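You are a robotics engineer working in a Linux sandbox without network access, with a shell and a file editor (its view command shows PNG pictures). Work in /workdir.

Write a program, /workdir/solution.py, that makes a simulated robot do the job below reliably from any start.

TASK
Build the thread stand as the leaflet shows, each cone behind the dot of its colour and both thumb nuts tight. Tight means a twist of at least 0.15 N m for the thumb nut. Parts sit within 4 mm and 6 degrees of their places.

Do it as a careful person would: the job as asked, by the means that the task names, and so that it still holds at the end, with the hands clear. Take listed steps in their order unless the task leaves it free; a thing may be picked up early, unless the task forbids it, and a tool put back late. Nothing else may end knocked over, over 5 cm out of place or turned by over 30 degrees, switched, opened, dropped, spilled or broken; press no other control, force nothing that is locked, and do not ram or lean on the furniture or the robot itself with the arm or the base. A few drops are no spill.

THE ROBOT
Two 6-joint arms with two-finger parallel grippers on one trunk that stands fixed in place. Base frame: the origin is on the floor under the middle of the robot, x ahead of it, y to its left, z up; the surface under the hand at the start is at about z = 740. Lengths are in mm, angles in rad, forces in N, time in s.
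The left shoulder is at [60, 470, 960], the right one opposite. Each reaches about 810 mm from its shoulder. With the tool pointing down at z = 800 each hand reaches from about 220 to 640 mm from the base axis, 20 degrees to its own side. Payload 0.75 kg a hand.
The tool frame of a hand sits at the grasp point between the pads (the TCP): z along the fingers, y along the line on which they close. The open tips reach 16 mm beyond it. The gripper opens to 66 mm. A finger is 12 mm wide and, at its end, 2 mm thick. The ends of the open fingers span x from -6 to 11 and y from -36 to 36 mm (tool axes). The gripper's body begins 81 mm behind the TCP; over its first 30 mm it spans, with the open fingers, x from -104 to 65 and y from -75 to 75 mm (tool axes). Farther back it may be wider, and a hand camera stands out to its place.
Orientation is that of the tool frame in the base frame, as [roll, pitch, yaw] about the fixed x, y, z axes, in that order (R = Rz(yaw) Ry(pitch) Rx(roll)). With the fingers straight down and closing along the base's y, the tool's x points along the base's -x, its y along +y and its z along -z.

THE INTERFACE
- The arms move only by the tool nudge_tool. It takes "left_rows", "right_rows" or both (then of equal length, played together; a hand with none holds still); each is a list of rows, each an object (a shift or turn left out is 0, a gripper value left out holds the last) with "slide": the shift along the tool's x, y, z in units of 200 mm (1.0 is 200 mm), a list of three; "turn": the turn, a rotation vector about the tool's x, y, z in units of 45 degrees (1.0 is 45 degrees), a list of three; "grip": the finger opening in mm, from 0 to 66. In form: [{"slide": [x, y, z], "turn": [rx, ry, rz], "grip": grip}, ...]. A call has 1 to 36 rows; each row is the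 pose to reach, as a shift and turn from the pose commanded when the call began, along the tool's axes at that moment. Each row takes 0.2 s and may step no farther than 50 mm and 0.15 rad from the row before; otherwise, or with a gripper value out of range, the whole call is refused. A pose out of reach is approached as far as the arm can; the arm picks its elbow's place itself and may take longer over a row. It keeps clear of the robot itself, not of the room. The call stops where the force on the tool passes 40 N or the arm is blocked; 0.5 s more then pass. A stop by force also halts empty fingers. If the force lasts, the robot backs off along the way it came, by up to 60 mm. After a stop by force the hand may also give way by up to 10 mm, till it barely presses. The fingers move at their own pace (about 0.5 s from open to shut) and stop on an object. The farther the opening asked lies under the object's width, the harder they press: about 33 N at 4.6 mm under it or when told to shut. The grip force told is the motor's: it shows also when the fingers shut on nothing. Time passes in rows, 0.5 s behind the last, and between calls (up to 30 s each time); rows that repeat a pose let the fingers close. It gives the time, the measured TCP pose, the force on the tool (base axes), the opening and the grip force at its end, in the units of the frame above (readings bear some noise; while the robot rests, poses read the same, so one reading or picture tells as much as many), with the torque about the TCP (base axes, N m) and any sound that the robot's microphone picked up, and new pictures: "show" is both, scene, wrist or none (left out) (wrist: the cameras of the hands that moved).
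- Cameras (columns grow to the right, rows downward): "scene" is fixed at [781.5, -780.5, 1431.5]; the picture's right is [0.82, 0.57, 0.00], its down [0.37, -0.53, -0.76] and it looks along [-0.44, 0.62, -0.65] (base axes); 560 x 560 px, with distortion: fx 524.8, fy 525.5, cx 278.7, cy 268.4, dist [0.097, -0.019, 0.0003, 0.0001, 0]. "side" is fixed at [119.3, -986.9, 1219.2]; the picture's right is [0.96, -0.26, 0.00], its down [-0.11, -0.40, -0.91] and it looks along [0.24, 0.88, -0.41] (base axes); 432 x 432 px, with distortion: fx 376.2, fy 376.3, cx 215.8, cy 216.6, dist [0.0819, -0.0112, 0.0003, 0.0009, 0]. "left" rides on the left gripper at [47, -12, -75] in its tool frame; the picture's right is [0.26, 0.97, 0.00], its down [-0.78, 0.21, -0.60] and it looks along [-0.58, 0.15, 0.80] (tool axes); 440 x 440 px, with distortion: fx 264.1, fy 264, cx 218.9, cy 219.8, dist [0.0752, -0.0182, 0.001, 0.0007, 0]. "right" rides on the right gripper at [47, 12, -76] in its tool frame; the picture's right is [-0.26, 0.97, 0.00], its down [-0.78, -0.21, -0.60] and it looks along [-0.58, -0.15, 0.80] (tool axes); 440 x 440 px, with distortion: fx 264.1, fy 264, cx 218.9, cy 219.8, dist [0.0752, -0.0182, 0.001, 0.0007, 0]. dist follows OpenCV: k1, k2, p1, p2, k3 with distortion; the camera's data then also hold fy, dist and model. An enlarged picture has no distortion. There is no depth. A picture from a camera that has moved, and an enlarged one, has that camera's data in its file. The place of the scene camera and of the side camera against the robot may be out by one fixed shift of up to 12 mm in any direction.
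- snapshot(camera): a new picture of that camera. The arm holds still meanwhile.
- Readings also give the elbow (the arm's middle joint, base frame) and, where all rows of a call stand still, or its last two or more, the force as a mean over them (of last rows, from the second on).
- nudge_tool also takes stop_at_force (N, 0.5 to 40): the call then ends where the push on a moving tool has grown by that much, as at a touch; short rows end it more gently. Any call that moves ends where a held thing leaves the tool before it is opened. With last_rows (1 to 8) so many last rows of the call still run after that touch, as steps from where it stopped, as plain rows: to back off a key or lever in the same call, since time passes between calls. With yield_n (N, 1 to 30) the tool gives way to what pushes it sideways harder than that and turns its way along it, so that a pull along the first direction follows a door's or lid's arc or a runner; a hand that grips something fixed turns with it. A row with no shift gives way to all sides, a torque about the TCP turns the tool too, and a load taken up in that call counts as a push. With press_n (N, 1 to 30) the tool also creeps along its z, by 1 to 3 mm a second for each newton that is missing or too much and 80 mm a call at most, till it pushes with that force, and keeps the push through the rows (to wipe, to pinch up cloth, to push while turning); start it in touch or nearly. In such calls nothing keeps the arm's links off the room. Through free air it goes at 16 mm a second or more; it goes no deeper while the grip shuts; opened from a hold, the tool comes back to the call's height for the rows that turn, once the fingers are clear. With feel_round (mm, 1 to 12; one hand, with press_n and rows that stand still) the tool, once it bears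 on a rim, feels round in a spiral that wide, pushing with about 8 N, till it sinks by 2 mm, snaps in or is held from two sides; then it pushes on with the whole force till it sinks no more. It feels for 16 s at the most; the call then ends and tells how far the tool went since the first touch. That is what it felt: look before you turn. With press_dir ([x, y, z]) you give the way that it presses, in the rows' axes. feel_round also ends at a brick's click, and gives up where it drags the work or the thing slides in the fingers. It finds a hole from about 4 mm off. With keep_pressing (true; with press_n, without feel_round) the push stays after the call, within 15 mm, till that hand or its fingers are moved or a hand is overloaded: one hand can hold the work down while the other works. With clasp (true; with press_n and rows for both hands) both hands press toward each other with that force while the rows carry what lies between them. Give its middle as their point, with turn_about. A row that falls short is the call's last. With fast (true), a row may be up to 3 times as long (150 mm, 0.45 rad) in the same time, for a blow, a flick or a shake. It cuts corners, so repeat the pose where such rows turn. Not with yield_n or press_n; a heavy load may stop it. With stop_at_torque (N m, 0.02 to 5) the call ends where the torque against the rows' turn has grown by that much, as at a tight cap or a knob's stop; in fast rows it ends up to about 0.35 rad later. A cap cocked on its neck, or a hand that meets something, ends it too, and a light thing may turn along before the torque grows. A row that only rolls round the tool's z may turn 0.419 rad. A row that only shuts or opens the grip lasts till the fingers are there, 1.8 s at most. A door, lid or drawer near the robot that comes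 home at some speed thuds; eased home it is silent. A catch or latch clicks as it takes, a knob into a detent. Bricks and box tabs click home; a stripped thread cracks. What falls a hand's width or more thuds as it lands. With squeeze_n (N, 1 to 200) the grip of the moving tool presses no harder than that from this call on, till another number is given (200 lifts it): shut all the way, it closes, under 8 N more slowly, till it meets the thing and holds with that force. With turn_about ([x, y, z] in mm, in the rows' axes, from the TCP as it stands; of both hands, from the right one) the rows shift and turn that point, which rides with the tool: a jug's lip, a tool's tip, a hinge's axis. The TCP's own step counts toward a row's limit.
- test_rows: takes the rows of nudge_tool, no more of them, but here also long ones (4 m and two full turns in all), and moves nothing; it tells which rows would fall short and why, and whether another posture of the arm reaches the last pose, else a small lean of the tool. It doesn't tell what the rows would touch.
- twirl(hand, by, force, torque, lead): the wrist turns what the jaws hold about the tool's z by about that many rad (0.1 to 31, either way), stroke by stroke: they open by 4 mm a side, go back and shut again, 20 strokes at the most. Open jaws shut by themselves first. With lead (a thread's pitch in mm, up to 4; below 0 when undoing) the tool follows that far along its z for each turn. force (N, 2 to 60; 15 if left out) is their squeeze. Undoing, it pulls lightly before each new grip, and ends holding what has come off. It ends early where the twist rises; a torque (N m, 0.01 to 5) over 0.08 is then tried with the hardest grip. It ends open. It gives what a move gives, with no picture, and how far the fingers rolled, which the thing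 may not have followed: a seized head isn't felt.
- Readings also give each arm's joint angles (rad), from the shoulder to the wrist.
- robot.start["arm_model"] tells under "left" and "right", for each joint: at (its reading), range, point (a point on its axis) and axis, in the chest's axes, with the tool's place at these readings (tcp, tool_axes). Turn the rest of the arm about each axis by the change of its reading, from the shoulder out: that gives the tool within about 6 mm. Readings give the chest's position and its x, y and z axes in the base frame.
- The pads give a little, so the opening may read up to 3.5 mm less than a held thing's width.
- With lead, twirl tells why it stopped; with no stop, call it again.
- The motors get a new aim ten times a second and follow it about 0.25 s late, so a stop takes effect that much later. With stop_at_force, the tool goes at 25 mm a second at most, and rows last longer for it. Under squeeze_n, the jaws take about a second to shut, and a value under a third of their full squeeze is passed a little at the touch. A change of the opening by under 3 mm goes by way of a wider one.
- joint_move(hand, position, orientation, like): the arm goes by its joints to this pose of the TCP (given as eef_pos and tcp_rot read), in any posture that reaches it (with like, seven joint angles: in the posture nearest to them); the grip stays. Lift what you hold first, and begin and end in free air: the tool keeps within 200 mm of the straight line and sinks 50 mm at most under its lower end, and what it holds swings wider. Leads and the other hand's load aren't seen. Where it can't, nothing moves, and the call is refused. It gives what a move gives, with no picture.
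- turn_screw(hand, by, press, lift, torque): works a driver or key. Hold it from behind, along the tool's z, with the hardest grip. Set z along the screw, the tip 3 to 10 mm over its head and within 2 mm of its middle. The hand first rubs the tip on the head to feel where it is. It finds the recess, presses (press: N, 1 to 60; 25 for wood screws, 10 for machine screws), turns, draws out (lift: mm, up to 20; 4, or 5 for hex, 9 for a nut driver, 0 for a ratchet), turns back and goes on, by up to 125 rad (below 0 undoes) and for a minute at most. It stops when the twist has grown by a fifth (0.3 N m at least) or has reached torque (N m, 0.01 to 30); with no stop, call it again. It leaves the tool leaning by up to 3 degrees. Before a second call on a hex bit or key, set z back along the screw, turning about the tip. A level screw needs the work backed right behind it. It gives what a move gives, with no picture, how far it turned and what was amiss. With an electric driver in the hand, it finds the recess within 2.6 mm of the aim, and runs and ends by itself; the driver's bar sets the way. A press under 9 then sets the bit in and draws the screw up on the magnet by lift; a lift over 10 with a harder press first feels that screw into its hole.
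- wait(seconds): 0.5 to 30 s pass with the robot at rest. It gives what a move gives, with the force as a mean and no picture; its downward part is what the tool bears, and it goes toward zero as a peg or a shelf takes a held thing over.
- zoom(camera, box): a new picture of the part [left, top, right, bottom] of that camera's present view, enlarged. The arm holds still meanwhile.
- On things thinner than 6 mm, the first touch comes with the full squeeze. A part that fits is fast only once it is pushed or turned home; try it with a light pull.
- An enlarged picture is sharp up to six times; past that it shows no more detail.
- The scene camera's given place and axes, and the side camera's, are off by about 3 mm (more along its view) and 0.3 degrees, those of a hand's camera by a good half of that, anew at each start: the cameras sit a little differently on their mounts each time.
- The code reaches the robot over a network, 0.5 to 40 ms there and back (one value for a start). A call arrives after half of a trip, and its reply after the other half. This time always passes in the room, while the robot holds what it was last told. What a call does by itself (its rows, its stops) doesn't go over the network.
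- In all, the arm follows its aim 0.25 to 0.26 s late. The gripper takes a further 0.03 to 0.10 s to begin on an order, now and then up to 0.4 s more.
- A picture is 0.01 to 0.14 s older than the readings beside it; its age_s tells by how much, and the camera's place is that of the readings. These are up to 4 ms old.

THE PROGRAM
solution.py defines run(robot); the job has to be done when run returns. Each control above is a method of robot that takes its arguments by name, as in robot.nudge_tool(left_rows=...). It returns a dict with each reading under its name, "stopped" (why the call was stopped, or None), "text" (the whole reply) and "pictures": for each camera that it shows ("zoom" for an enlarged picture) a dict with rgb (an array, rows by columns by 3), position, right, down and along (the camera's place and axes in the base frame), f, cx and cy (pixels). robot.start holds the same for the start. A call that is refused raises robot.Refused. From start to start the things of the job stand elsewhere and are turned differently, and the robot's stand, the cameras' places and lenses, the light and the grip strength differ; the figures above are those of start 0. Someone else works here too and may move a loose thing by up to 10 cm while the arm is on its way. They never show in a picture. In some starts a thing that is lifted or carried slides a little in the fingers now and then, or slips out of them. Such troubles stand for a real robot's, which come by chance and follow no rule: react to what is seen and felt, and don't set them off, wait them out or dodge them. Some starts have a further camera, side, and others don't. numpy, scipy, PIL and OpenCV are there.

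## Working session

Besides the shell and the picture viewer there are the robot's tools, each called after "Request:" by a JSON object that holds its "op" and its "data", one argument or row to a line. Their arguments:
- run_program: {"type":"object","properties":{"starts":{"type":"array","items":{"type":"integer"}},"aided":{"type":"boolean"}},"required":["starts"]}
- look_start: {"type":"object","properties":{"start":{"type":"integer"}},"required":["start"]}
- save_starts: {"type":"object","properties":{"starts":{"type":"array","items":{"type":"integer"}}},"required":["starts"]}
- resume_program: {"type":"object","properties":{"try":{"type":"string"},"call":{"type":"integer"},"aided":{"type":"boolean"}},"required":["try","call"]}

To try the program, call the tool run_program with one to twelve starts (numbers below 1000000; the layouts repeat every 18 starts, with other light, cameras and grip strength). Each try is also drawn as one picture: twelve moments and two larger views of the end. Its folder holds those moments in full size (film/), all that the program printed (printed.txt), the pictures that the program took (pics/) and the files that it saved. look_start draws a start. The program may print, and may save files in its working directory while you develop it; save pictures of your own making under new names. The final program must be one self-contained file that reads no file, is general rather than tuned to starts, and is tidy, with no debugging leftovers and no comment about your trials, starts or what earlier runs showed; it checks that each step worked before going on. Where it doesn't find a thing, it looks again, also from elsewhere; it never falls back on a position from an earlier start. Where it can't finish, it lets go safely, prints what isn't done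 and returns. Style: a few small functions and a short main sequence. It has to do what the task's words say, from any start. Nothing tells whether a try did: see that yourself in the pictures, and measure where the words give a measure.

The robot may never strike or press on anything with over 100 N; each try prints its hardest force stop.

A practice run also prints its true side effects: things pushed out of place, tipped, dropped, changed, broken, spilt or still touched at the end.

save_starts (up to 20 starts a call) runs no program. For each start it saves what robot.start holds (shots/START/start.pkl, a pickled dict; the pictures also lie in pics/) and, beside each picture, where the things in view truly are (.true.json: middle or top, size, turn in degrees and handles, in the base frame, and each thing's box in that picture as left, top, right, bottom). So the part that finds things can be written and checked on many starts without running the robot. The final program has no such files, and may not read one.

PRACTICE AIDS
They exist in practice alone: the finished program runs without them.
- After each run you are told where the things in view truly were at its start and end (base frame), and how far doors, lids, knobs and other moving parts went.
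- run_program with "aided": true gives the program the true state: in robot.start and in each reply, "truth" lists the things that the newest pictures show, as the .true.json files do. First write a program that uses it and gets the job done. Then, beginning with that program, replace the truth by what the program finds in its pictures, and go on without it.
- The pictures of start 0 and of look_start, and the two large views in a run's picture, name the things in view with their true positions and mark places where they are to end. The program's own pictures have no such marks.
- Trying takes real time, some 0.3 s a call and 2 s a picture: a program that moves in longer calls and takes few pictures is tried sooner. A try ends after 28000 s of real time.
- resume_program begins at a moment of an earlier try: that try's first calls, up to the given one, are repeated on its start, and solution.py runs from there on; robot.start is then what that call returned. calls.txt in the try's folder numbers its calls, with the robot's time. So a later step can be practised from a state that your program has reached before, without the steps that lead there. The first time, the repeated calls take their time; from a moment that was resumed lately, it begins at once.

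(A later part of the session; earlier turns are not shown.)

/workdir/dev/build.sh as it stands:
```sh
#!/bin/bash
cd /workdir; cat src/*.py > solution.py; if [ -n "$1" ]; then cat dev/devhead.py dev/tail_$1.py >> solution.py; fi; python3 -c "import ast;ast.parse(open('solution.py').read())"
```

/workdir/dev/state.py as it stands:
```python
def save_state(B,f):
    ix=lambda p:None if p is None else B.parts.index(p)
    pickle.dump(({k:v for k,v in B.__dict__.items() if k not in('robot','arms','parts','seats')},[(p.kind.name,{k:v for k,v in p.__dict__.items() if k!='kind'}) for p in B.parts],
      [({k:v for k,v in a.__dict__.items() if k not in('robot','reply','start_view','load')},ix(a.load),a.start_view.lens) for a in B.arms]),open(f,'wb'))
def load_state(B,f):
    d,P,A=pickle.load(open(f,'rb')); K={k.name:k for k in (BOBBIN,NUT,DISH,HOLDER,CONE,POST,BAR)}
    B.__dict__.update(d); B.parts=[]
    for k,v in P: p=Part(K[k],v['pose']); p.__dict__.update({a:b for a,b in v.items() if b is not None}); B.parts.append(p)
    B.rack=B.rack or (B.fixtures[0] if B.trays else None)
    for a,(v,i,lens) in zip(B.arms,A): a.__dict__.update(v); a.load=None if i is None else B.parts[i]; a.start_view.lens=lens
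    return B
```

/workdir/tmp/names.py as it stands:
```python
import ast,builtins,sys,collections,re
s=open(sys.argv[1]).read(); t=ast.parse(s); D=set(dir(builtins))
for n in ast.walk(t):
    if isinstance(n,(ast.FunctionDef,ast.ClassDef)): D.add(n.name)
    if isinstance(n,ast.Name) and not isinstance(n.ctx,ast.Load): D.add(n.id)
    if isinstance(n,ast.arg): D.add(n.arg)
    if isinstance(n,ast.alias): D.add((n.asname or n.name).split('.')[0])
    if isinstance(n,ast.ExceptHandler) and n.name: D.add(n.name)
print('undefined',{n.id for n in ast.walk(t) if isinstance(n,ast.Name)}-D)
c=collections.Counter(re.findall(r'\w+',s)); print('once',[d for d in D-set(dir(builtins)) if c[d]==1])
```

```bash
cd /workdir && cat src/70_skills.py
```

```text
# ----------------------------------------------------------------- looking

FIRST_LOOKS = [(350, 130, 1050, 70, -5), (380, 160, 1050, 35, 0), (300, 120, 1060, 45, 0), (420, 200, 1050, 90, 5)]
SURVEY = [(300, 120, 1060, 20, -10), (340, 110, 1060, 0, -20), (290, 320, 1070, 10, -10), (290, 510, 1070, 10, -10),
          (440, 410, 1060, 0, -20), (490, 480, 1040, 5, -3), (480, 260, 1040, 10, -3), (490, 260, 1060, 90, -20),
          (350, 130, 1050, 70, -5)]
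TILES = [(0, 0, 0.56, 0.56), (0.44, 0, 1, 0.56), (0.22, 0.3, 0.78, 0.86)]
CALIBRATION = [(60, 260, -100, 0), (0, 260, -40, 5), (60, 260, 30, 0), (40, 260, 100, 0), (0, 190, 150, -20),
               (70, 180, 80, -5), (0, 180, 0, 10), (70, 180, -70, -10), (20, 190, -150, -20)]


def locate_base(bench, arm, moved=0):
    """Finds the base anew and reads the colours of its dots."""
    call_up(bench, arm)
    cargo = [put(inv(bench.base), corners(body, 2)) for part in bench.parts if part.seated for body in part.bodies]
    for place in FIRST_LOOKS:
        travel(bench, arm, posture(arm, *place), OPEN)
        view = arm.picture()
        match = find_base(view, cargo, bench.base)
        log('locate', arm.side, match.share, match.count, view=view, shape=base_outline, pose=match.pose)
        colours = dot_colours(view, match.pose)
        if match.share > 0.6 and match.count > 90 and (bench.colours or set(colours) == set(HUES)):
            if not bench.colours:
                bench.place, bench.colours = np.r_[match.pose[:2, 3], heading(match.pose)], colours
            return bench.calibrate(arm, view, match, moved)
    raise Trouble('the base was not found')


def calibrate(bench, arm):
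    """Looks at the base from all round."""
    locate_base(bench, arm)
    side = SIDES[arm.side]
    for along, height, yaw, lean in CALIBRATION:
        point = bench.base[:3, 3] + [0, side * along, PLATE]
        bearing = np.arctan2(*(point - shoulder(arm.side))[1::-1])
        tool = shift(point) @ pointing(bearing - side * radians(yaw), radians(lean)) @ shift([20, 0, -height])
        travel(bench, arm, arm.nearest(tool))
        if not bench.sight_base(arm, moved=0):
            locate_base(bench, arm, 100)


def survey(bench, arm):
    """Wide and enlarged views of this arm's half of the table, from other places each time."""
    call_up(bench, arm)
    wide, close = [], []
    for place in SURVEY:
        aside = bench.random.uniform([-30, -50, 0, -25, -5], [20, 0, 0, 25, 5]) * bool(bench.parts)
        travel(bench, arm, posture(arm, *(place + aside)), OPEN)
        wide.append(arm.picture())
        close += [arm.picture(tile) for tile in TILES]
    return wide, close


def sideways(kind, grip):
    """Whether a post is gripped across, so that the hand's camera sees neither of its ends well."""
    return kind is POST and grip[2, 2] > -0.6


def measure(bench, arm, part, spread, rise=4.0, askew=0.3):
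    """Fits a part in a close picture. It may lie so many mm aside and higher, and a held one may have swivelled."""
    kind, size, other = part.kind, part.kind.height + part.kind.radius, bench.other(arm)
    tilt, swivel = askew + size / 130, 200 / (size + 30) * (arm.load is part)
    hidden = arm.load.bodies if arm.load not in (None, part) and kind is not FOOT else []
    if kind is POST and other.load is part:
        tilt, hidden = 2.5 * tilt, other.bodies
    if kind is POST and part.pose[2, 3] < TABLE + SOCKET_TOP - 10:
        hidden.append(box(part.pose, 6, 6, 0, 30))
    view = bench.masked(arm.look(part, spread + 8), part).without([corners(body, 2) for body in hidden])
    slack = [spread, spread, rise, tilt, tilt + swivel, 5]
    if not arm.load and sideways(kind, inv(part.pose) @ arm.tool):
        slack = [0.1, spread, 0.1, tilt, 0.1, 1]
    match = seek_part(view, kind, part.pose, slack, heading(inv(part.pose) @ arm.tool))
    log('measure', kind.name.replace('post foot', 'foot'), arm.side, match.share, match.count, match.pose[:3, 3] - part.pose[:3, 3], np.degrees(slant(match.pose)), view=view, shape=kind.outline, pose=match.pose, extra=(part.pose, arm.tool, bench.base, arm.load is part, spread, rise))
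    return match


# ---------------------------------------------------------------- handling

def sight_grip(bench, arm, part, grip, spread):
    """Measures a part that is to be taken, and gives how far the grip is from where it was expected."""
    by_rack = sideways(part.kind, grip) and bench.in_rack(part)
    match = measure(bench, arm, Part(RACK, part.pose) if by_rack else part, spread)
    if match.share < 0.62 and not by_rack:
        wider = measure(bench, arm, part, spread, **({'rise': 15} if part.kind is POST else {'askew': 6}))
        match = wider if wider.share > 0.62 else match
    if match.share < 0.45:
        raise Trouble('the %s is not where it was' % part.kind.name)
    moved, part.pose = apart(*[match.pose, part.pose] @ grip @ up(-25)), match.pose
    return moved


def reach_for(bench, arm, part, grip):
    """Brings the open fingers around a part from over it, looking on the way, and gives its pose."""
    gap, moved = opening(part.kind), sight_grip(bench, arm, part, grip, 12)
    for _ in range(3):
        if moved > 14 and np.isinf(cost_of(arm, part.pose @ grip @ up([0, -30]), gap, bench.bodies(part))).any():
            raise Trouble('the %s has been moved' % part.kind.name)
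        steer({arm: part.pose @ grip @ up(-30)}, (2.5, 2.5, 5), max(gap, 50))
        moved = sight_grip(bench, arm, part, grip, 5)
        if moved < 8:
            break
    else:
        raise Trouble('the %s does not keep still' % part.kind.name)
    if gap < 50:
        set_fingers([arm], gap)
    steer({arm: part.pose @ grip}, 1.5)
    return part.pose


def hover(bench, arm, part, grip):
    travel(bench, arm, inverse(arm.side, part.pose @ grip @ up(-STANDOFF)), OPEN)


def grasp(bench, part, grips):
    for arm, grip in grips.items():
        hover(bench, arm, part, grip)
    seen = {arm: reach_for(bench, arm, part, grip) for arm, grip in grips.items()}
    set_fingers(grips, 0)
    log('gap', [arm.gap for arm in grips])
    if any(abs(arm.gap - part.kind.width + 1) > 5 for arm in grips):
        raise Trouble('the fingers missed the %s' % part.kind.name)
    for arm in grips:
        arm.load, arm.hold = part, inv(arm.tool) @ seen[arm]
    check_hold(bench, grips)


def pick(bench, part, grips):
    """Grasps and lifts a part; one that lies goes higher, as it may swing down."""
    arm = next(iter(grips))
    if len(grips) == 1:
        call_up(bench, arm)
    part.home, racked = part.pose, bench.in_rack(part)
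    grasp(bench, part, grips)
    part.home = part.pose
    glide({arm: up(45 + 40 * slant(part.home)) @ arm.tool for arm in grips})
    if racked:
        stayed, rose = (measure(bench, arm, Part(RACK, pose), 4, askew=3) for pose in (part.home, part.pose))
        if rose.share > max(stayed.share, 0.7) and rose.pose[2, 3] > part.home[2, 3] + 22:
            lower([arm], part.home)
            raise Trouble('the post sticks in its rack')
    check_hold(bench, grips)


def find_swung(arm):
    """The best match for a held part that has swung far round between the fingertips."""
    view, kind, pivot = arm.picture(), arm.load.kind, arm.tool @ up(10)
    poses = pivot @ spin(1, radians(np.arange(-90, 91, 5))) @ inv(pivot) @ arm.load.pose
    matches = (fit(view, kind.outline, pose, [3, 1, 3, 2, 5, 2], [14, 9, 5, 3], inv(pose) @ pivot) for pose in poses)
    return max(matches, key=lambda match: match.share * min(match.count, 80))


def check_hold(bench, arms):
    """Measures how the part lies in the fingers."""
    if any(arm.has_lost_load() for arm in arms):
        raise Trouble('a part has slipped out of the fingers')
    for arm in arms:
        part, kind = arm.load, arm.load.kind
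        part.pose = arm.tool @ arm.hold
        match = measure(bench, arm, part, 3, 3)
        if match.share < 0.6 and len(arms) == 1 and kind is not POST:
            swung = find_swung(arm)
            log('swung', swung.share, swung.count, np.degrees(slant(swung.pose)))
            match = swung if swung.share > max(0.6, match.share + 0.2) else match
        if match.share < 0.4:
            raise Trouble('the %s is not in the fingers as it should be' % kind.name)
        if not sideways(kind, arm.hold):
            part.pose, arm.hold = match.pose, inv(arm.tool) @ match.pose
        log('hold', arm.hold[:3, 3], np.degrees(arm.hold[:2, 2]), arm.gap)


def holding(arms, pose):
    """The tool poses that bring the held part to a pose."""
    return {arm: pose @ inv(arm.hold) for arm in arms}


def carry(bench, arm, pose, depth):
    """Takes the held part over a pose, and gives that pose turned as it suits the arm."""
    cost, turn = best_turn(bench, arm, pose, depth)
    if np.isinf(cost):
        raise Trouble('the %s cannot be put there as it is held' % arm.load.kind.name)
    travel(bench, arm, inverse(arm.side, up(depth + 30) @ pose @ turn @ inv(arm.hold)))
    check_hold(bench, [arm])
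    return pose @ turn


def let_go(arms):
    """Opens the fingers, draws back and gives the part."""
    part = arms[0].load
    set_fingers(arms, opening(part.kind))
    for arm in arms:
        arm.load = None
    glide({arm: arm.tool @ up(-STANDOFF) for arm in arms})
    return part


def lower(arms, pose):
    """Stands the held part down at a pose from over it."""
    steer(holding(arms, up(36) @ pose), (2, 2, 5), point=arms[0].hold[:3, 3])
    glide(holding(arms, up(-4) @ pose), pace=0.3, free=False)
    glide({arm: arm.tool for arm in arms}, free=False)
    let_go(arms).pose = pose


def set_down(bench, arm, seat=None):
    """Stands the held part on a free spot, if possible on one from where it can go on to a seat."""
    spots = free_spots(bench, arm.load) + [arm.load.home]
    costs = [best_turn(bench, arm, spot, 10)[0] + min(onward_cost(bench, arm.load, spot, seat), 500) for spot in spots]
    costs[-1] += 1000
    log('relay', spots[np.argmin(costs)][:3, 3], min(costs))
    lower([arm], carry(bench, arm, spots[np.argmin(costs)], 10))


def hand_over(bench, part, seat):
    """Passes a part from one hand to the other, which it gives."""
    giver, give, take, meeting = best_handover(bench, part, seat)
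    log('plan', giver.side, give[2, 3], np.degrees(np.arcsin(-give[2, 0])), take[2, 3], np.degrees(np.arcsin(-take[2, 0])), meeting[:3, 3])
    if not giver.load:
        pick(bench, part, {giver: give})
    travel(bench, giver, inverse(giver.side, meeting @ inv(giver.hold)))
    check_hold(bench, [giver])
    grasp(bench, part, {bench.other(giver): take})
    let_go([giver])
    park(bench, giver)
    return bench.other(giver)


def move_aside(bench, parts, room):
    """Moves the first of these parts that a hand can take out of a room."""
    bench.reserved = [room]
    for part in parts:
        cost, arm, grip = best_relay(bench, part, None)
        if cost < np.inf:
            log('plan', 'room', part.kind.name, part.pose[:3, 3])
            pick(bench, part, {arm: grip})
            set_down(bench, arm)
            break
    bench.reserved = []


def make_room(bench, part):
    """Moves the loose part that is most in the way to another one."""
    near = min(map(shoulder, SIDES), key=lambda point: norm(point - part.top))
    front = part.top + 90 * (near - part.top) / norm(near - part.top)
    others = [other for other in bench.loose if other is not part and apart(other.pose, shift(front)) < 120]
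    others.sort(key=lambda other: distances(front[None], other.bodies).min())
    move_aside(bench, others, box(shift(front), 120, 120, 0, 1, 120))


def choose(bench, seat):
    """The nearest part that suits a seat."""
    suited = [part for part in alike(bench.parts, seat) if not part.seated]
    if not suited:
        raise Trouble('no %s was found' % seat.kind.name)
    return min(suited, key=lambda part: apart(part.pose, bench.base @ seat.place))


def fetch(bench, seat):
    """Gets a part for a seat into a hand that can fit it, and gives that arm."""
    goal = bench.base @ seat.place
    for arm in bench.arms:
        if arm.load:
            fits = best_turn(bench, arm, goal, seat.depth)[0] < np.inf and not sideways(seat.kind, arm.hold)
            return arm if fits or seat.kind is not POST else hand_over(bench, arm.load, seat)
    part = choose(bench, seat)
    for detour in (4, 12, 24, 48):
        cost, arm, grip = best_carry(bench, part, part.pose, goal, seat.depth, seat.grips)
        relay = best_relay(bench, part, seat) if cost > detour and part.kind is not POST else (np.inf,)
        if cost < relay[0] / 3 + detour:
            log('direct', cost, arm.side, np.degrees(np.arcsin(-grip[2, 0])))
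            pick(bench, part, {arm: grip})
            return arm
        if part.kind is POST:
            return hand_over(bench, part, seat)
        if np.isinf(relay[0]):
            make_room(bench, part)
        else:
            pick(bench, part, {relay[1]: relay[2]})
            set_down(bench, relay[1], seat)
    raise Trouble('the %s is out of reach' % part.kind.name)


# -------------------------------------------------------------- assembling

STROKE, TIGHT = 5.6, 0.15
TRIES = shift([(0, 0, 0)] * 3 + [*arc((0, 0, 0), 1, 0, 4)[:, :3], *arc((0, 0, 0), 2, 0, 5)[:, :3]])


def draw_base_closer(bench):
    """Slides the base by its far socket if an upright hand could not reach a nut."""
    slide = shift(best_slide(bench))
    if not slide[:3, 3].any():
        return
    lane = box(shift(slide[:3, 3] / 2) @ bench.base, *(abs(slide[:3, 3] @ bench.base[:3, :2]) / 2 + [187, 65]), 0, 50)
    for part in bench.loose:
        if distances(part.pose[None, :3, 3], [lane]).min() < part.kind.radius:
            move_aside(bench, [part], lane)
    sockets = sorted(bench.base @ shift([(*at, 0) for at in SOCKETS]), key=lambda socket: socket[1, 3])
    arm, socket = max(zip(bench.arms, sockets), key=lambda pair: apart(shift(shoulder(pair[0].side)), pair[1]))
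    tools = (socket @ SOCKET.turns[:, None] @ SOCKET.grips).reshape(-1, 4, 4)
    cost = visit_cost(arm, tools, SOCKET, 30, bench.bodies())
    if np.isinf(cost.min()):
        raise Trouble('the base is out of reach')
    tool = tools[cost.argmin()]
    call_up(bench, arm)
    travel(bench, arm, inverse(arm.side, tool @ up(-STANDOFF)), opening(SOCKET))
    steer({arm: tool @ up(-25)}, 3)
    steer({arm: tool}, 2)
    set_fingers([arm], 0)
    glide({arm: slide @ tool}, pace=0.1, free=False)
    log('drawn', slide[:3, 3], arm.tool[:3, 3] - (slide @ tool)[:3, 3], arm.reply[arm.side + '_wrist_force'])
    glide({arm: arm.tool}, free=False)
    set_fingers([arm], opening(SOCKET))
    glide({arm: arm.tool @ up(-STANDOFF)})
    locate_base(bench, arm, 50)


def engage(arms, mouth, point=(0, 0, 0), sink=4.0):
    """Lowers a point of the held part onto its pin or into its socket; false if it rests on the edge."""
    arm, foot = arms[0], put(arms[0].hold, point)
    steer(holding(arms, up(10) @ mouth), (2, 2, 4), point=foot)
    steer(holding(arms, up(4) @ mouth), (0.8, 0.8, 4), point=foot)
    glide(holding(arms, up(-10) @ mouth), pace=0.1, free=False)
    log('engage', put(arm.tool, foot) - put(mouth, point), arm.reply[arm.side + '_wrist_force'])
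    return put(arm.tool, foot)[2] < put(mouth, point)[2] - sink


def push_home(bench, arms, pose, depth):
    """Lowers the engaged part to a pose in stages, and tells whether it is seen to be there."""
    def short(height):
        return max(arm.tool[2, 3] - tool[2, 3] for arm, tool in holding(arms, up(height) @ pose).items())

    for height in [*np.arange(depth - 22, 10, -30), -6]:
        glide(holding(arms, up(height) @ pose), pace=0.3, free=False)
        log('down', short(height), arms[0].reply[arms[0].side + '_wrist_force'])
        if height > 0 and short(height) > 10:
            return False
    check_hold(bench, arms)
    log('home', short(0), apart(arms[0].load.pose, pose))
    return short(0) < 4


def sight_seat(bench, arm, seat):
    """Takes the held part over its seat and gives that pose; a socket or a stud is measured by itself."""
    place = inv(bench.base) @ carry(bench, arm, bench.base @ seat.place, seat.depth)
    if not bench.sight_base(arm):
        raise Trouble('the base is not where it was')
    pose, guide = bench.base @ place, {POST: SOCKET, NUT: STUD}.get(seat.kind)
    if guide:
        outwards = np.sign(arm.tool[:3, 1] @ (pose - bench.base)[:3, 3])
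        glide({arm: arm.tool @ shift([0, 25 * outwards, 0] if guide is SOCKET else [-25, 0, 0])})
        match = measure(bench, arm, Part(guide, up(seat.depth - guide.height) @ pose), 4, 0.1)
        if match.share > 0.5 and apart(match.pose, pose) < 7:
            pose[:2, 3] = match.pose[:2, 3]
    if seat.kind is POST:
        sight_foot(bench, arm)
    return pose


def sight_foot(bench, arm):
    """Corrects the held post's lean by a close look at its foot."""
    match = measure(bench, arm, Part(FOOT, arm.load.pose), 4, 0.1)
    if match.share > 0.6:
        old, new = arm.hold[:3, 3], (inv(arm.tool) @ match.pose)[:3, 3]
        arm.hold = twist(np.r_[0, 0, 0, np.cross(old, new) / (old @ old)]) @ arm.hold


def fit_on(bench, seat):
    """Fetches a part and puts it onto its seat, trying all around while it rests on an edge."""
    arm = fetch(bench, seat)
    for offset in TRIES:
        pose = sight_seat(bench, arm, seat)
        if (engage([arm], offset @ up(seat.depth) @ pose, sink=min(4, 0.4 * seat.depth))
                and push_home(bench, [arm], pose, seat.depth)):
            glide(holding([arm], pose), free=False)
            return leave(bench, [arm], seat, pose)
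        glide(holding([arm], up(seat.depth + 30) @ pose), pace=0.3, free=False)
        check_hold(bench, [arm])
    raise Trouble('the %s does not go on' % seat.kind.name)


def leave(bench, arms, seat, pose):
    """Lets go of a part on its seat and checks that it stays there."""
    part = let_go(arms)
    part.pose = pose
    for arm in arms:
        for _ in range(2):
            match = measure(bench, arm, part, 3)
            if match.share > 0.4 and norm(Part(part.kind, match.pose).top - part.top) < 7 + (part.top[2] - TABLE) / 50:
                break
            glide({arm: up(30) @ arm.tool})
        else:
            raise Trouble('the %s does not sit in its place' % part.kind.name)
    part.seated, seat.part = True, part


def spanning(bar, hole, towards):
    """A pose of the bar, the same way round as the given one, with one hole at a point; and that hole."""
    way = np.subtract(towards, hole) / norm(np.subtract(towards, hole))
    end = np.array([-160 * np.sign(way @ bar[:3, 0]), 0, 0])
    x, y, z = way * np.sign(way @ bar[:3, 0])
    return shift(hole) @ spin(2, np.arctan2(y, x)) @ spin(1, -np.arcsin(z)) @ shift(-end), end


def lift_bar(bench, bar, goal, height):
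    bodies, grips = bench.bodies(bar), {}
    for arm in bench.arms:
        choices = BAR.turns[int(bar.pose[1, 0] * SIDES[arm.side] > 0)] @ BAR.grips
        cost = (visit_cost(arm, bar.pose @ choices, BAR, 45, bodies) + BAR.demerits
                + visit_cost(arm, goal @ choices, BAR, height, bodies))
        if np.isinf(cost.min()):
            raise Trouble('the guide bar is out of reach')
        grips[arm] = choices[cost.argmin()]
        log('plan', arm.side, BAR.styles[cost.argmin()], cost.min())
        park(bench, arm)
    pick(bench, bar, grips)
    glide(holding(bench.arms, up(goal[2, 3] + height - bar.pose[2, 3]) @ bar.pose))


def fit_bar(bench, seat):
    """Lifts the bar with both hands and lowers it over one stud, then over the other."""
    arms, bar = bench.arms, choose(bench, seat)
    posts = sorted((part for part in bench.parts if part.kind is POST), key=lambda post: post.top[1])
    goal = up(-seat.depth) @ spanning(bar.pose, posts[0].top, posts[1].top)[0]
    if not arms[0].load:
        lift_bar(bench, bar, goal, seat.depth + 35)
    for offset in TRIES:
        glide(holding(arms, up(seat.depth + 35) @ goal), free=False)
        check_hold(bench, arms)
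        for arm, post in zip(arms, posts):
            match = measure(bench, arm, post, 4, 0.1)
            post.pose = match.pose if match.share > 0.5 else post.pose
        right, left = (put(offset, post.top) for post in posts)
        goal = inv(offset) @ up(-seat.depth) @ spanning(goal, right, left)[0]
        if (engage(arms, *spanning(goal, right, left + [0, 0, 20]))
                and engage(arms[::-1], *spanning(goal, left, right - [0, 0, 17])) and push_home(bench, arms, goal, seat.depth)):
            leave(bench, arms, seat, goal)
            return bench.fixtures.append(box(goal, 172, 17, -200, 0))
    raise Trouble('the guide bar does not go on')


def wind_back(bench, arm, nut):
    """Turns the open hand back round a nut and centres it there."""
    set_fingers([arm], opening(NUT))
    steer({arm: up(4) @ nut.pose @ spin(2, heading(arm.tool)) @ NUT.grips[0]}, 3)
    roll(arm, -STROKE / 2 - arm.q[5])
    match = measure(bench, arm, nut, 3, 2)
    if match.share < 0.3:
        raise Trouble('the thumb nut is not on its stud')
    nut.pose = shift(match.pose[:3, 3])
    steer({arm: nut.pose @ spin(2, heading(arm.tool)) @ NUT.grips[0]}, (1.5, 1.5, 2.2))


def twist_borne(arm):
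    """Grips a nut, turns on in small steps and gives the most twist felt beyond the wrist's own friction."""
    idle, most = roll(arm, 0.1), 0.0
    set_fingers([arm], 0)
    for _ in range(14):
        most = max(most, roll(arm, 0.025) - idle)
        log('proof', idle, -arm.read_pose[:3, 2] @ arm.reply[arm.side + '_torque'], arm.reading[5], arm.gap)
        if most > 1.6 * TIGHT:
            break
    return most


def tighten(bench, seat):
    """Runs a nut down its stud, stroke by stroke, until it lies on the bar and bears the twist."""
    nut = seat.part
    arm = min(bench.arms, key=lambda arm: norm(shoulder(arm.side) - nut.top))
    choices = NUT.turns @ NUT.grips[0]
    call_up(bench, arm)
    grip = choices[abs(inverse(arm.side, nut.pose @ choices)[:, 5]).argmin()]
    hover(bench, arm, nut, grip)
    nut.pose = shift(reach_for(bench, arm, nut, grip)[:3, 3])
    wind_back(bench, arm, nut)
    for _ in range(12):
        set_fingers([arm], 0)
        felt = roll(arm, STROKE / 2 - arm.q[5], stop_at_torque=TIGHT)
        log('stroke', felt, arm.reading[5], arm.gap, arm.reply[arm.side + '_grip_force'], arm.reply['stopped'])
        wind_back(bench, arm, nut)
        log('nut z', nut.pose[2, 3] - TABLE - POST_FOOT - 208)
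        if felt > TIGHT and twist_borne(arm) > 1.15 * TIGHT:
            break
    else:
        raise Trouble('the thumb nut does not get tight')
    set_fingers([arm], opening(NUT))
    glide({arm: arm.tool @ up(-STANDOFF)})
    if abs(nut.pose[2, 3] - TABLE - POST_FOOT - 200 - BAR.height) > 3.5:
        raise Trouble('the thumb nut does not lie on the bar')
```

```bash
cd /workdir && cat src/80_main.py; ls runs | tail -30
```

```text
# -------------------------------------------------------------------- main

ATTEMPTS = 5


def look_around(bench):
    """Finds everything that is not yet on the stand."""
    wide, close = (sum(views, []) for views in zip(*(survey(bench, arm) for arm in bench.arms)))
    if not bench.trays:
        bench.note_fixtures(wide)
    bench.note_bar(wide)
    bench.note_round_parts(close)
    bench.note_posts(wide + close)
    log([p.kind.name + str(p.colour or '') for p in bench.parts if not p.seated])


def get_ready(bench):
    """Calibrates both arms and finds everything on the table."""
    bench.fixtures = [box(shift([600, side * 500, 0]), 170, 360, 0, 990) for side in (1, -1)]
    for arm in bench.arms:
        arm.settle()
    for arm in bench.arms[::-1]:
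        calibrate(bench, arm)
    look_around(bench)


def list_seats(bench):
    seats = [Seat(BOBBIN, shift([*PIN, PLATE]), PIN_TOP - PLATE)]
    spindles = sorted(zip(SPINDLES, bench.colours), key=lambda pair: put(bench.base, [*pair[0], 0])[1])
    seats += [Seat(DISH, shift([*at, PLATE]), SPINDLE_TOP - PLATE) for at, _ in spindles[::-1]]
    seats += [Seat(HOLDER, shift([*at, PLATE + 18]), SPINDLE_TOP - PLATE - 18) for at, _ in spindles]
    seats += [Seat(CONE, shift([*at, PLATE + 3]), SPINDLE_TOP - PLATE - 3, colour) for at, colour in spindles]
    sockets = sorted(SOCKETS, key=lambda at: -put(bench.base, [*at, 0])[1])
    seats += [Seat(POST, shift([*at, POST_FOOT]), SOCKET_TOP - POST_FOOT) for at in sockets]
    seats += [Seat(BAR, shift([*np.mean(SOCKETS, 0), POST_FOOT + 200]), 20)]
    return seats + [Seat(NUT, shift([*at, POST_FOOT + 214]), 6) for at in sockets]


def free_hands(bench):
    """Opens and draws back each hand that has lost its part or has not taken one over."""
    for arm in bench.arms:
        arm.settle()
        if arm.has_lost_load():
            arm.load = None
    for arm in bench.arms:
        if arm.load and arm.load.kind is POST and bench.other(arm).load and not sideways(POST, arm.hold):
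            arm.load = None
        if not arm.load and arm.gap < OPEN - 3:
            set_fingers([arm], min(arm.gap + 11, OPEN))
            send({arm: (arm.aim @ up(-45))[None]})


def lay_back(arms, height):
    """Lays the bar down. If it hangs from one hand, that hand sinks on an arc round the bar's free end."""
    home, end = arms[0].load.home, np.sign(inv(arms[0].hold)[0, 3]) * (len(arms) == 1)
    heights = np.linspace(height, 36, 2 + int(abs(height) / 40))
    spans = np.sqrt((312 ** 2 - (heights + 12) ** 2).clip(0))
    poses = home @ shift(np.outer(spans - spans[0], [end, 0, 0]))
    for pose in up(heights) @ poses:
        glide(holding(arms, pose), free=False)
    lower(arms, poses[-1])


def put_away(bench):
    """Lays a held bar back, or stands any other held part on a free spot."""
    arms = [arm for arm in bench.arms if arm.load]
    if not arms:
        return
    part, pose = arms[0].load, arms[0].tool @ arms[0].hold
    if bench.floor(pose) == TABLE + PLATE:
        clear = TABLE + (POST_FOOT + 240 if part.kind in (BAR, NUT) else SPINDLE_TOP + 20)
        glide({arm: up(np.clip(clear - pose[2, 3], 0, 110)) @ arm.tool for arm in arms}, free=False)
    if part.kind is BAR:
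        lay_back(arms, (arms[0].tool @ arms[0].hold - part.home)[2, 3])
    else:
        set_down(bench, arms[0])


def recover(bench):
    """Puts down a turned part, or the bar if one hand has lost it, and with empty hands looks for everything again."""
    free_hands(bench)
    held = [arm.load.kind for arm in bench.arms if arm.load]
    if held not in ([POST], [BAR, BAR]):
        put_away(bench)
        locate_base(bench, bench.arms[0], 100)
        look_around(bench)


def persist(bench, step, *details):
    """Does a step, and after any trouble takes stock and tries it again."""
    for attempt in range(ATTEMPTS):
        try:
            if attempt:
                recover(bench)
            return step(bench, *details)
        except (Trouble, bench.robot.Refused) as trouble:
            log('TROUBLE', trouble, snap=1)
            if attempt == ATTEMPTS - 1:
                raise


def finish(bench):
    """Puts down what is still held and takes both hands clear."""
    for step in [free_hands, put_away] * 2 + [partial(park, arm=arm) for arm in bench.arms]:
        try:
            step(bench)
        except (Trouble, bench.robot.Refused) as trouble:
            print('While clearing the hands: %s.' % trouble)


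def run(robot):
    bench, todo = Bench(robot), []
    try:
        get_ready(bench)
        todo = list_seats(bench)
        while todo:
            log('=== seat', todo[0].kind.name, todo[0].place[:3, 3])
            persist(bench, fit_bar if todo[0].kind is BAR else fit_on, todo[0])
            if todo[0].kind is NUT:
                persist(bench, tighten, todo[0])
            if todo.pop(0).kind is BOBBIN:
                persist(bench, draw_base_closer)
        print('The thread stand is built.')
    except (Trouble, robot.Refused) as trouble:
        log('FAIL', trouble)
        print('Stopped: %s. Not done: %s.' % (trouble, ', '.join(seat.kind.name for seat in todo) or 'everything'))
    finish(bench)
025_start39
025_start40
025_start42
025_start44
026_start45
026_start47
026_start48
026_start49
026_start51
026_start54
026_start55
026_start59
026_start60
026_start62
026_start64
026_start70
027_start12
027_start3
028_start3
028_start5
028_start72
028_start73
028_start78
028_start80
028_start81
028_start82
028_start84
028_start85
028_start87
028_start88
```

```bash
cd /workdir && export OPENBLAS_NUM_THREADS=1 && dev/build.sh && python3 tmp/names.py solution.py; cat tmp/t12.py; cat tmp/sub.py; cat dev/lib.py; cat tmp/tr.sh
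```

```text
undefined {'log'}
once ['__post_init__', 'run']
exec(open('dev/dry.py').read()); exec(open('dev/state.py').read())
def locate_base(B,arm,moved=0): B.place[:2]+=best_slide(B)[:2]*.7; LOGS.append('pull')
def dry(B,n):
    t=time.time(); TIME[0]=0; LOGS.clear(); seat=None; B.reserved=[]
    try:
        for seat in list_seats(B):
            LOGS.append(seat.kind.name[0].upper()); (fit_bar if seat.kind is BAR else fit_on)(B,seat)
            if seat.kind is BOBBIN: draw_base_closer(B)
    except Trouble as e: print('!!!!',seat.kind.name,e)
    print(n,round(TIME[0]),round(time.time()-t),' '.join(l.replace(' ','') for l in LOGS if len(sys.argv)>2 or l[0] in 'tUpr'),flush=True)
for n in eval(sys.argv[1]):
    if os.path.exists(f'tmp/state{n}.pkl'): dry(load_state(Bench(Fake(n%18)),f'tmp/state{n}.pkl'),n)
def sub(f,a,b):
    f='/workdir/'+f; s=open(f).read(); assert s.count(a)==1,(f,a[:60],s.count(a)); open(f,'w').write(s.replace(a,b))
def cut(f,a,b,new):
    f='/workdir/'+f; s=open(f).read(); i=s.index(a); j=s.index(b,i+1) if b else len(s); open(f,'w').write(s[:i]+new+s[j:])
G,M,A,W,P,S,N=['src/%s.py'%n for n in('10_geom','30_models','40_arm','50_world','60_plan','70_skills','80_main')]; V='src/20_vision.py'
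import os,sys,glob,json,pickle,time
os.environ['OPENBLAS_NUM_THREADS']='1'
for f in sorted(glob.glob('/workdir/src/*.py')): exec(compile(open(f).read(),f,'exec'))
sys.path.insert(0,'/workdir/tmp')
from mont import mont
np.set_printoptions(precision=2,suppress=True,linewidth=170)
def loadpic(f):
    d=json.load(open(f[:-4]+'.json')); d['rgb']=cv2.imread(f)[:,:,::-1].copy(); return d
def truth(s):
    T={}
    for f in glob.glob(f'/workdir/shots/{s%18}/pics/*.true.json'):
        for t in json.load(open(f))['things']: T[(t['name'],*t['centre'])]=t
    return list(T.values())
class Fake:
    def __init__(s,n=0): s.start=pickle.load(open(f'/workdir/shots/{n}/start.pkl','rb'))
    def zoom(s,camera,box): return {'pictures':{'zoom':s.start['pictures'][camera]}}
def overlay(view,items,k=2,mask=True):
    im=view.image.copy()
    if mask: im[view.covered>0]=im[view.covered>0]*.7+[40,0,0]
    im=cv2.resize(im.clip(0,255).astype(np.uint8),None,fx=k,fy=k,interpolation=cv2.INTER_CUBIC)
    for shape,pose,col in items:
        e,p,n=projected(view,shape,pose)
        for a in p: cv2.circle(im,tuple(((a+.5)*k).astype(int)),1,col,-1)
    return im
def views(run):
    V,place,err=pickle.load(open(f'/workdir/runs/{run}/views.pkl','rb')); out=[]
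    for s,t,d in V:
        v=object.__new__(View); v.__dict__.update(d); v.image=v.image.astype(np.float32); v.side=s; v.tag=t; out.append(v)
    return out,place,err
def log(*a,**k): pass
def loadv(f):
    s,d,pose,extra=pickle.load(open(f,'rb')); v=object.__new__(View); v.__dict__.update(d)
    v.image=cv2.imdecode(v.image,-1).astype(np.float32); v.covered=cv2.imdecode(v.covered,-1); v.s=s; v.found=pose; v.extra=extra; v.file=f; return v
exec(open('/workdir/dev/state.py').read())
def surveyed(run,k=0):
    R='/workdir/runs/'+run; out=[]
    for V in pickle.load(open(f'{R}/survey{k}.pkl','rb')):
        out.append([])
        for d in V:
            v=object.__new__(View); v.__dict__.update(d); v.image=cv2.imdecode(v.image,-1).astype(np.float32); v.covered=cv2.imdecode(v.covered,-1); out[-1].append(v)
    return load_state(Bench(Fake(0)),f'{R}/surveystate{k}.pkl'),out[0],out[1]
#!/bin/bash
# tr.sh run [n context lines] [max troubles]: first troubles of each start
for d in /workdir/runs/$1*; do echo "## $(basename $d) $(grep -c TROUBLE $d/out.txt) troubles"; grep -v -e ' steer ' $d/out.txt | grep -m ${3:-1} -B ${2:-3} -e TROUBLE -e FAIL -e CRASH | sed 's/@persist>//' | cut -c1-170; done
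```

```bash
cd /workdir && export OPENBLAS_NUM_THREADS=1 && (timeout 560 python3 tmp/t12.py 23,25,28,32,34,35,36,38,39,40,42,44 > tmp/dry_a.txt 2>&1 & timeout 560 python3 tmp/t12.py 45,47,48,49,51,54,55,59,60,62,64,70 > tmp/dry_b.txt 2>&1; wait); cut -c1-200 tmp/dry_a.txt tmp/dry_b.txt | tail -60
```

```text
Traceback (most recent call last):
  File "/workdir/tmp/t12.py", line 12, in <module>
    if os.path.exists(f'tmp/state{n}.pkl'): dry(load_state(Bench(Fake(n%18)),f'tmp/state{n}.pkl'),n)
                                            ~~~^^^^^^^^^^^^^^^^^^^^^^^^^^^^^^^^^^^^^^^^^^^^^^^^^^^^^
  File "/workdir/tmp/t12.py", line 7, in dry
    LOGS.append(seat.kind.name[0].upper()); (fit_bar if seat.kind is BAR else fit_on)(B,seat)
                                            ~~~~~~~~~~~~~~~~~~~~~~~~~~~~~~~~~~~~~~~~~^^^^^^^^
  File "/workdir/src/70_skills.py", line 369, in fit_on
    arm = fetch(bench, seat)
  File "/workdir/src/70_skills.py", line 273, in fetch
    return hand_over(bench, part, seat)
  File "/workdir/src/70_skills.py", line 218, in hand_over
    pick(bench, part, {giver: give})
    ~~~~^^^^^^^^^^^^^^^^^^^^^^^^^^^^
  File "/workdir/src/70_skills.py", line 133, in pick
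    grasp(bench, part, grips)
    ~~~~~^^^^^^^^^^^^^^^^^^^^
  File "/workdir/src/70_skills.py", line 118, in grasp
    set_fingers(grips, 0)
    ~~~~~~~~~~~^^^^^^^^^^
  File "<string>", line 15, in set_fingers
AttributeError: 'Rack' object has no attribute 'width'
Traceback (most recent call last):
  File "/workdir/tmp/t12.py", line 12, in <module>
    if os.path.exists(f'tmp/state{n}.pkl'): dry(load_state(Bench(Fake(n%18)),f'tmp/state{n}.pkl'),n)
                                            ~~~^^^^^^^^^^^^^^^^^^^^^^^^^^^^^^^^^^^^^^^^^^^^^^^^^^^^^
  File "/workdir/tmp/t12.py", line 7, in dry
    LOGS.append(seat.kind.name[0].upper()); (fit_bar if seat.kind is BAR else fit_on)(B,seat)
                                            ~~~~~~~~~~~~~~~~~~~~~~~~~~~~~~~~~~~~~~~~~^^^^^^^^
  File "/workdir/src/70_skills.py", line 369, in fit_on
    arm = fetch(bench, seat)
  File "/workdir/src/70_skills.py", line 273, in fetch
    return hand_over(bench, part, seat)
  File "/workdir/src/70_skills.py", line 218, in hand_over
    pick(bench, part, {giver: give})
    ~~~~^^^^^^^^^^^^^^^^^^^^^^^^^^^^
  File "/workdir/src/70_skills.py", line 133, in pick
    grasp(bench, part, grips)
    ~~~~~^^^^^^^^^^^^^^^^^^^^
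  File "/workdir/src/70_skills.py", line 118, in grasp
    set_fingers(grips, 0)
    ~~~~~~~~~~~^^^^^^^^^^
  File "<string>", line 15, in set_fingers
AttributeError: 'Rack' object has no attribute 'width'
```

```bash
cd /workdir && cat dev/dry.py dev/state.py
```

```text
exec(open('/workdir/dev/lib.py').read())
KINDS={k.name:k for k in (BOBBIN,NUT,DISH,HOLDER,CONE,POST,BAR)}
def drybench(n):
    B=Bench(Fake(n)); B.colours=['blue','red','green','yellow']
    B.place,B.trays,B.fixtures,B.leaflet,P=pickle.load(open(f'/workdir/tmp/bench{n}.pkl','rb')); B.parts=[Part(KINDS[k],p,c) for k,p,c in P]; return B
TIME=[0]; LOGS=[]
def follow(paths,grip=None,pace=2.0,free=True):
    TIME[0]+=.7+.2*((np.max([a.lengths(p) for a,p in paths.items()],0)/pace).astype(int)+1).sum()
    if pace==.6: LOGS.append('tight')
    for a,p in paths.items():
        if a.leeway(p[-1]).min()<-.05 and pace<.6: LOGS.append('UNREACH%s'%np.degrees(p[-1]).round())
        a.errors=a.errors*0; a.play=a.play*0; a.reading=np.array(p[-1]); a.gap=a.gap if grip is None else grip
LAST=[None]
def set_fingers(arms,grip):
    for a in arms: a.gap=grip or LAST[0].kind.width
def measure(bench,arm,part,*a,**k):
    LAST[0]=part; v=arm.start_view; v.pose=arm.tool@arm.mount; return Match(part.pose,1,100)
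Bench.sight_base=lambda *a,**k:True
def log(*a,**k):
    if a[0] in('relay','direct','plan'): LOGS.append(' '.join(str(np.round(x)) if not isinstance(x,str) else x[0] for x in a).replace('.0',''))
def save_state(B,f):
    ix=lambda p:None if p is None else B.parts.index(p)
    pickle.dump(({k:v for k,v in B.__dict__.items() if k not in('robot','arms','parts','seats')},[(p.kind.name,{k:v for k,v in p.__dict__.items() if k!='kind'}) for p in B.parts],
      [({k:v for k,v in a.__dict__.items() if k not in('robot','reply','start_view','load')},ix(a.load),a.start_view.lens) for a in B.arms]),open(f,'wb'))
def load_state(B,f):
    d,P,A=pickle.load(open(f,'rb')); K={k.name:k for k in (BOBBIN,NUT,DISH,HOLDER,CONE,POST,BAR)}
    B.__dict__.update(d); B.parts=[]
    for k,v in P: p=Part(K[k],v['pose']); p.__dict__.update({a:b for a,b in v.items() if b is not None}); B.parts.append(p)
    B.rack=B.rack or (B.fixtures[0] if B.trays else None)
    for a,(v,i,lens) in zip(B.arms,A): a.__dict__.update(v); a.load=None if i is None else B.parts[i]; a.start_view.lens=lens
    return B
```

```bash
cd /workdir && export OPENBLAS_NUM_THREADS=1 && sed -i 's/    LAST\[0\]=part; v=arm/    LAST[0]=part if part.kind is not RACK else Part(POST,part.pose); v=arm/' dev/dry.py && (timeout 570 python3 tmp/t12.py 23,25,28,32,34,35,36,38,39,40,42,44 > tmp/dry_a.txt 2>&1 & timeout 570 python3 tmp/t12.py 45,47,48,49,51,54,55,59,60,62,64,70 > tmp/dry_b.txt 2>&1; wait); cut -c1-200 tmp/dry_a.txt tmp/dry_b.txt | tail -60
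```

```text
23 450 27 pull r[346.0.740.]14 tight r[346.0.740.]13 tight pr104-801907[300.60.900.] tight pr[0157]5 pl[0257]3 tight r[346.0.740.]7 tight
25 470 25 r[358.0.740.]24 pull r[394.24.756.]14 r[394.24.756.]15 r[370.-168.746.]15 pr104-801907[300.60.900.] tight pr[0257]3 pl[0257]3 r[298.-144.746.]10
28 446 24 prd[402.-140.746.] r[370.-168.746.]0 pull r[394.0.756.]14 r[394.0.756.]15 pr104-801907[300.60.900.] tight pr[0257]2 pl[0257]3 tight r[334.0.740.]7 tight
32 479 25 r[298.0.740.]23 r[370.-48.756.]16 tight r[262.-264.746.]9 tight r[298.48.740.]0 tight pr104-801907[300.60.900.] tight pr[6157]11 pl[-6157]12 r[298.0.740.]7
34 426 22 r[310.0.740.]13 tight pr104-801907[300.60.900.] tight pr[0157]7 pl[-12157]24 tight r[310.0.740.]7 tight tight tight
35 453 21 r[370.0.756.]23 pull r[382.48.756.]14 r[382.48.756.]14 pr104-801907[300.60.900.] tight pr[0257]2 pl[0157]5 r[298.-144.746.]10 tight tight
36 408 21 tight r[334.-48.756.]15 pr104-801907[300.60.900.] tight pr[20157]33 pl[-12157]21 r[286.0.740.]8 tight tight
38 443 21 tight r[346.24.740.]13 r[346.24.740.]13 pr104-801907[300.60.900.] tight pr[0257]3 pl[0257]3 tight r[346.0.740.]7 tight
39 452 25 r[334.0.740.]23 r[334.0.740.]13 r[334.0.740.]13 tight pr104-801907[300.60.900.] tight pr[0157]9 pl[0257]3 r[334.0.740.]8 tight
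40 447 19 r[406.0.756.]15 r[406.0.756.]15 tight pr104-801907[300.60.900.] tight pr[0257]3 pl[0257]3 r[346.0.740.]8 tight tight
42 454 27 r[322.0.740.]23 pull r[334.0.740.]13 r[334.0.740.]13 tight pr104-801907[300.60.900.] tight pr[0157]5 pl[-6157]10 tight r[334.0.740.]7
44 481 24 r[430.-72.756.]20 r[418.-264.746.]10 r[382.72.740.]3 prc[591.283.746.] r[382.144.740.]0 pr105-751907[300.60.900.] tight pr[0257]3 pl[0257]3 r[382.0.740.]12 tight tight
45 376 19 tight pr104-801907[300.60.900.] tight pr[6157]10 pl[-12157]17
47 408 21 r[346.0.756.]14 tight tight pr104-801907[300.60.900.] tight pr[6157]10 pl[0257]3 r[250.-192.746.]14 tight
48 472 31 tight r[322.0.740.]24 r[322.-24.740.]13 r[322.-24.740.]13 pr104-801907[300.60.900.] tight pr[6157]10 pl[0257]3 tight r[322.0.740.]7 tight r[322.0.740.]10
49 422 17 r[358.0.756.]16 r[358.0.756.]15 pr104-801907[300.60.900.] tight pr[0257]3 pl[0257]3 r[250.-192.746.]14
51 452 23 r[298.0.740.]23 r[298.0.740.]13 r[298.0.740.]13 pr104-801907[300.60.900.] tight pr[20157]28 pl[0257]4 r[286.-48.740.]8 tight tight tight tight
54 412 21 tight r[334.-48.756.]15 pr104-801907[300.60.900.] tight pr[20157]34 pl[-12157]23 r[286.0.740.]8 tight tight
55 461 22 r[322.0.740.]24 r[334.0.740.]13 r[334.0.740.]13 r[370.-216.746.]14 pr104-801907[300.60.900.] tight pr[0157]9 pl[0257]3 r[334.0.740.]7
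59 445 23 pull r[346.0.740.]14 r[346.0.740.]14 tight pr104-801907[300.60.900.] tight pr[0157]5 pl[0257]3 tight r[346.0.740.]7 tight
60 458 26 r[322.0.740.]23 pull r[334.0.740.]13 r[334.0.740.]13 tight pr104-801907[300.60.900.] tight pr[0157]5 pl[-6157]10 tight r[334.0.740.]7 tight
62 476 22 r[430.-72.756.]20 r[466.-264.746.]10 r[382.72.740.]3 prc[590.281.746.] r[382.144.740.]0 pr105-751907[300.60.900.] tight pr[0257]3 pl[0257]3 r[382.0.740.]12 tight tight
64 469 21 prd[403.-139.746.] r[370.-168.746.]0 pull r[394.0.756.]14 r[394.0.756.]15 pr104-801907[300.60.900.] tight pr[0257]2 pl[0257]3 tight r[334.0.740.]7 tight tight tight tight
70 442 27 r[310.0.740.]13 tight r[310.0.740.]0 pr104-801907[300.60.900.] tight pr[0157]7 pl[-12157]22 tight r[310.0.740.]7 tight tight tight
```

```bash
cd /workdir && dev/build.sh f && rm -rf tmp/src029 && cp -r src tmp/src029
```

```text
(no output)
```

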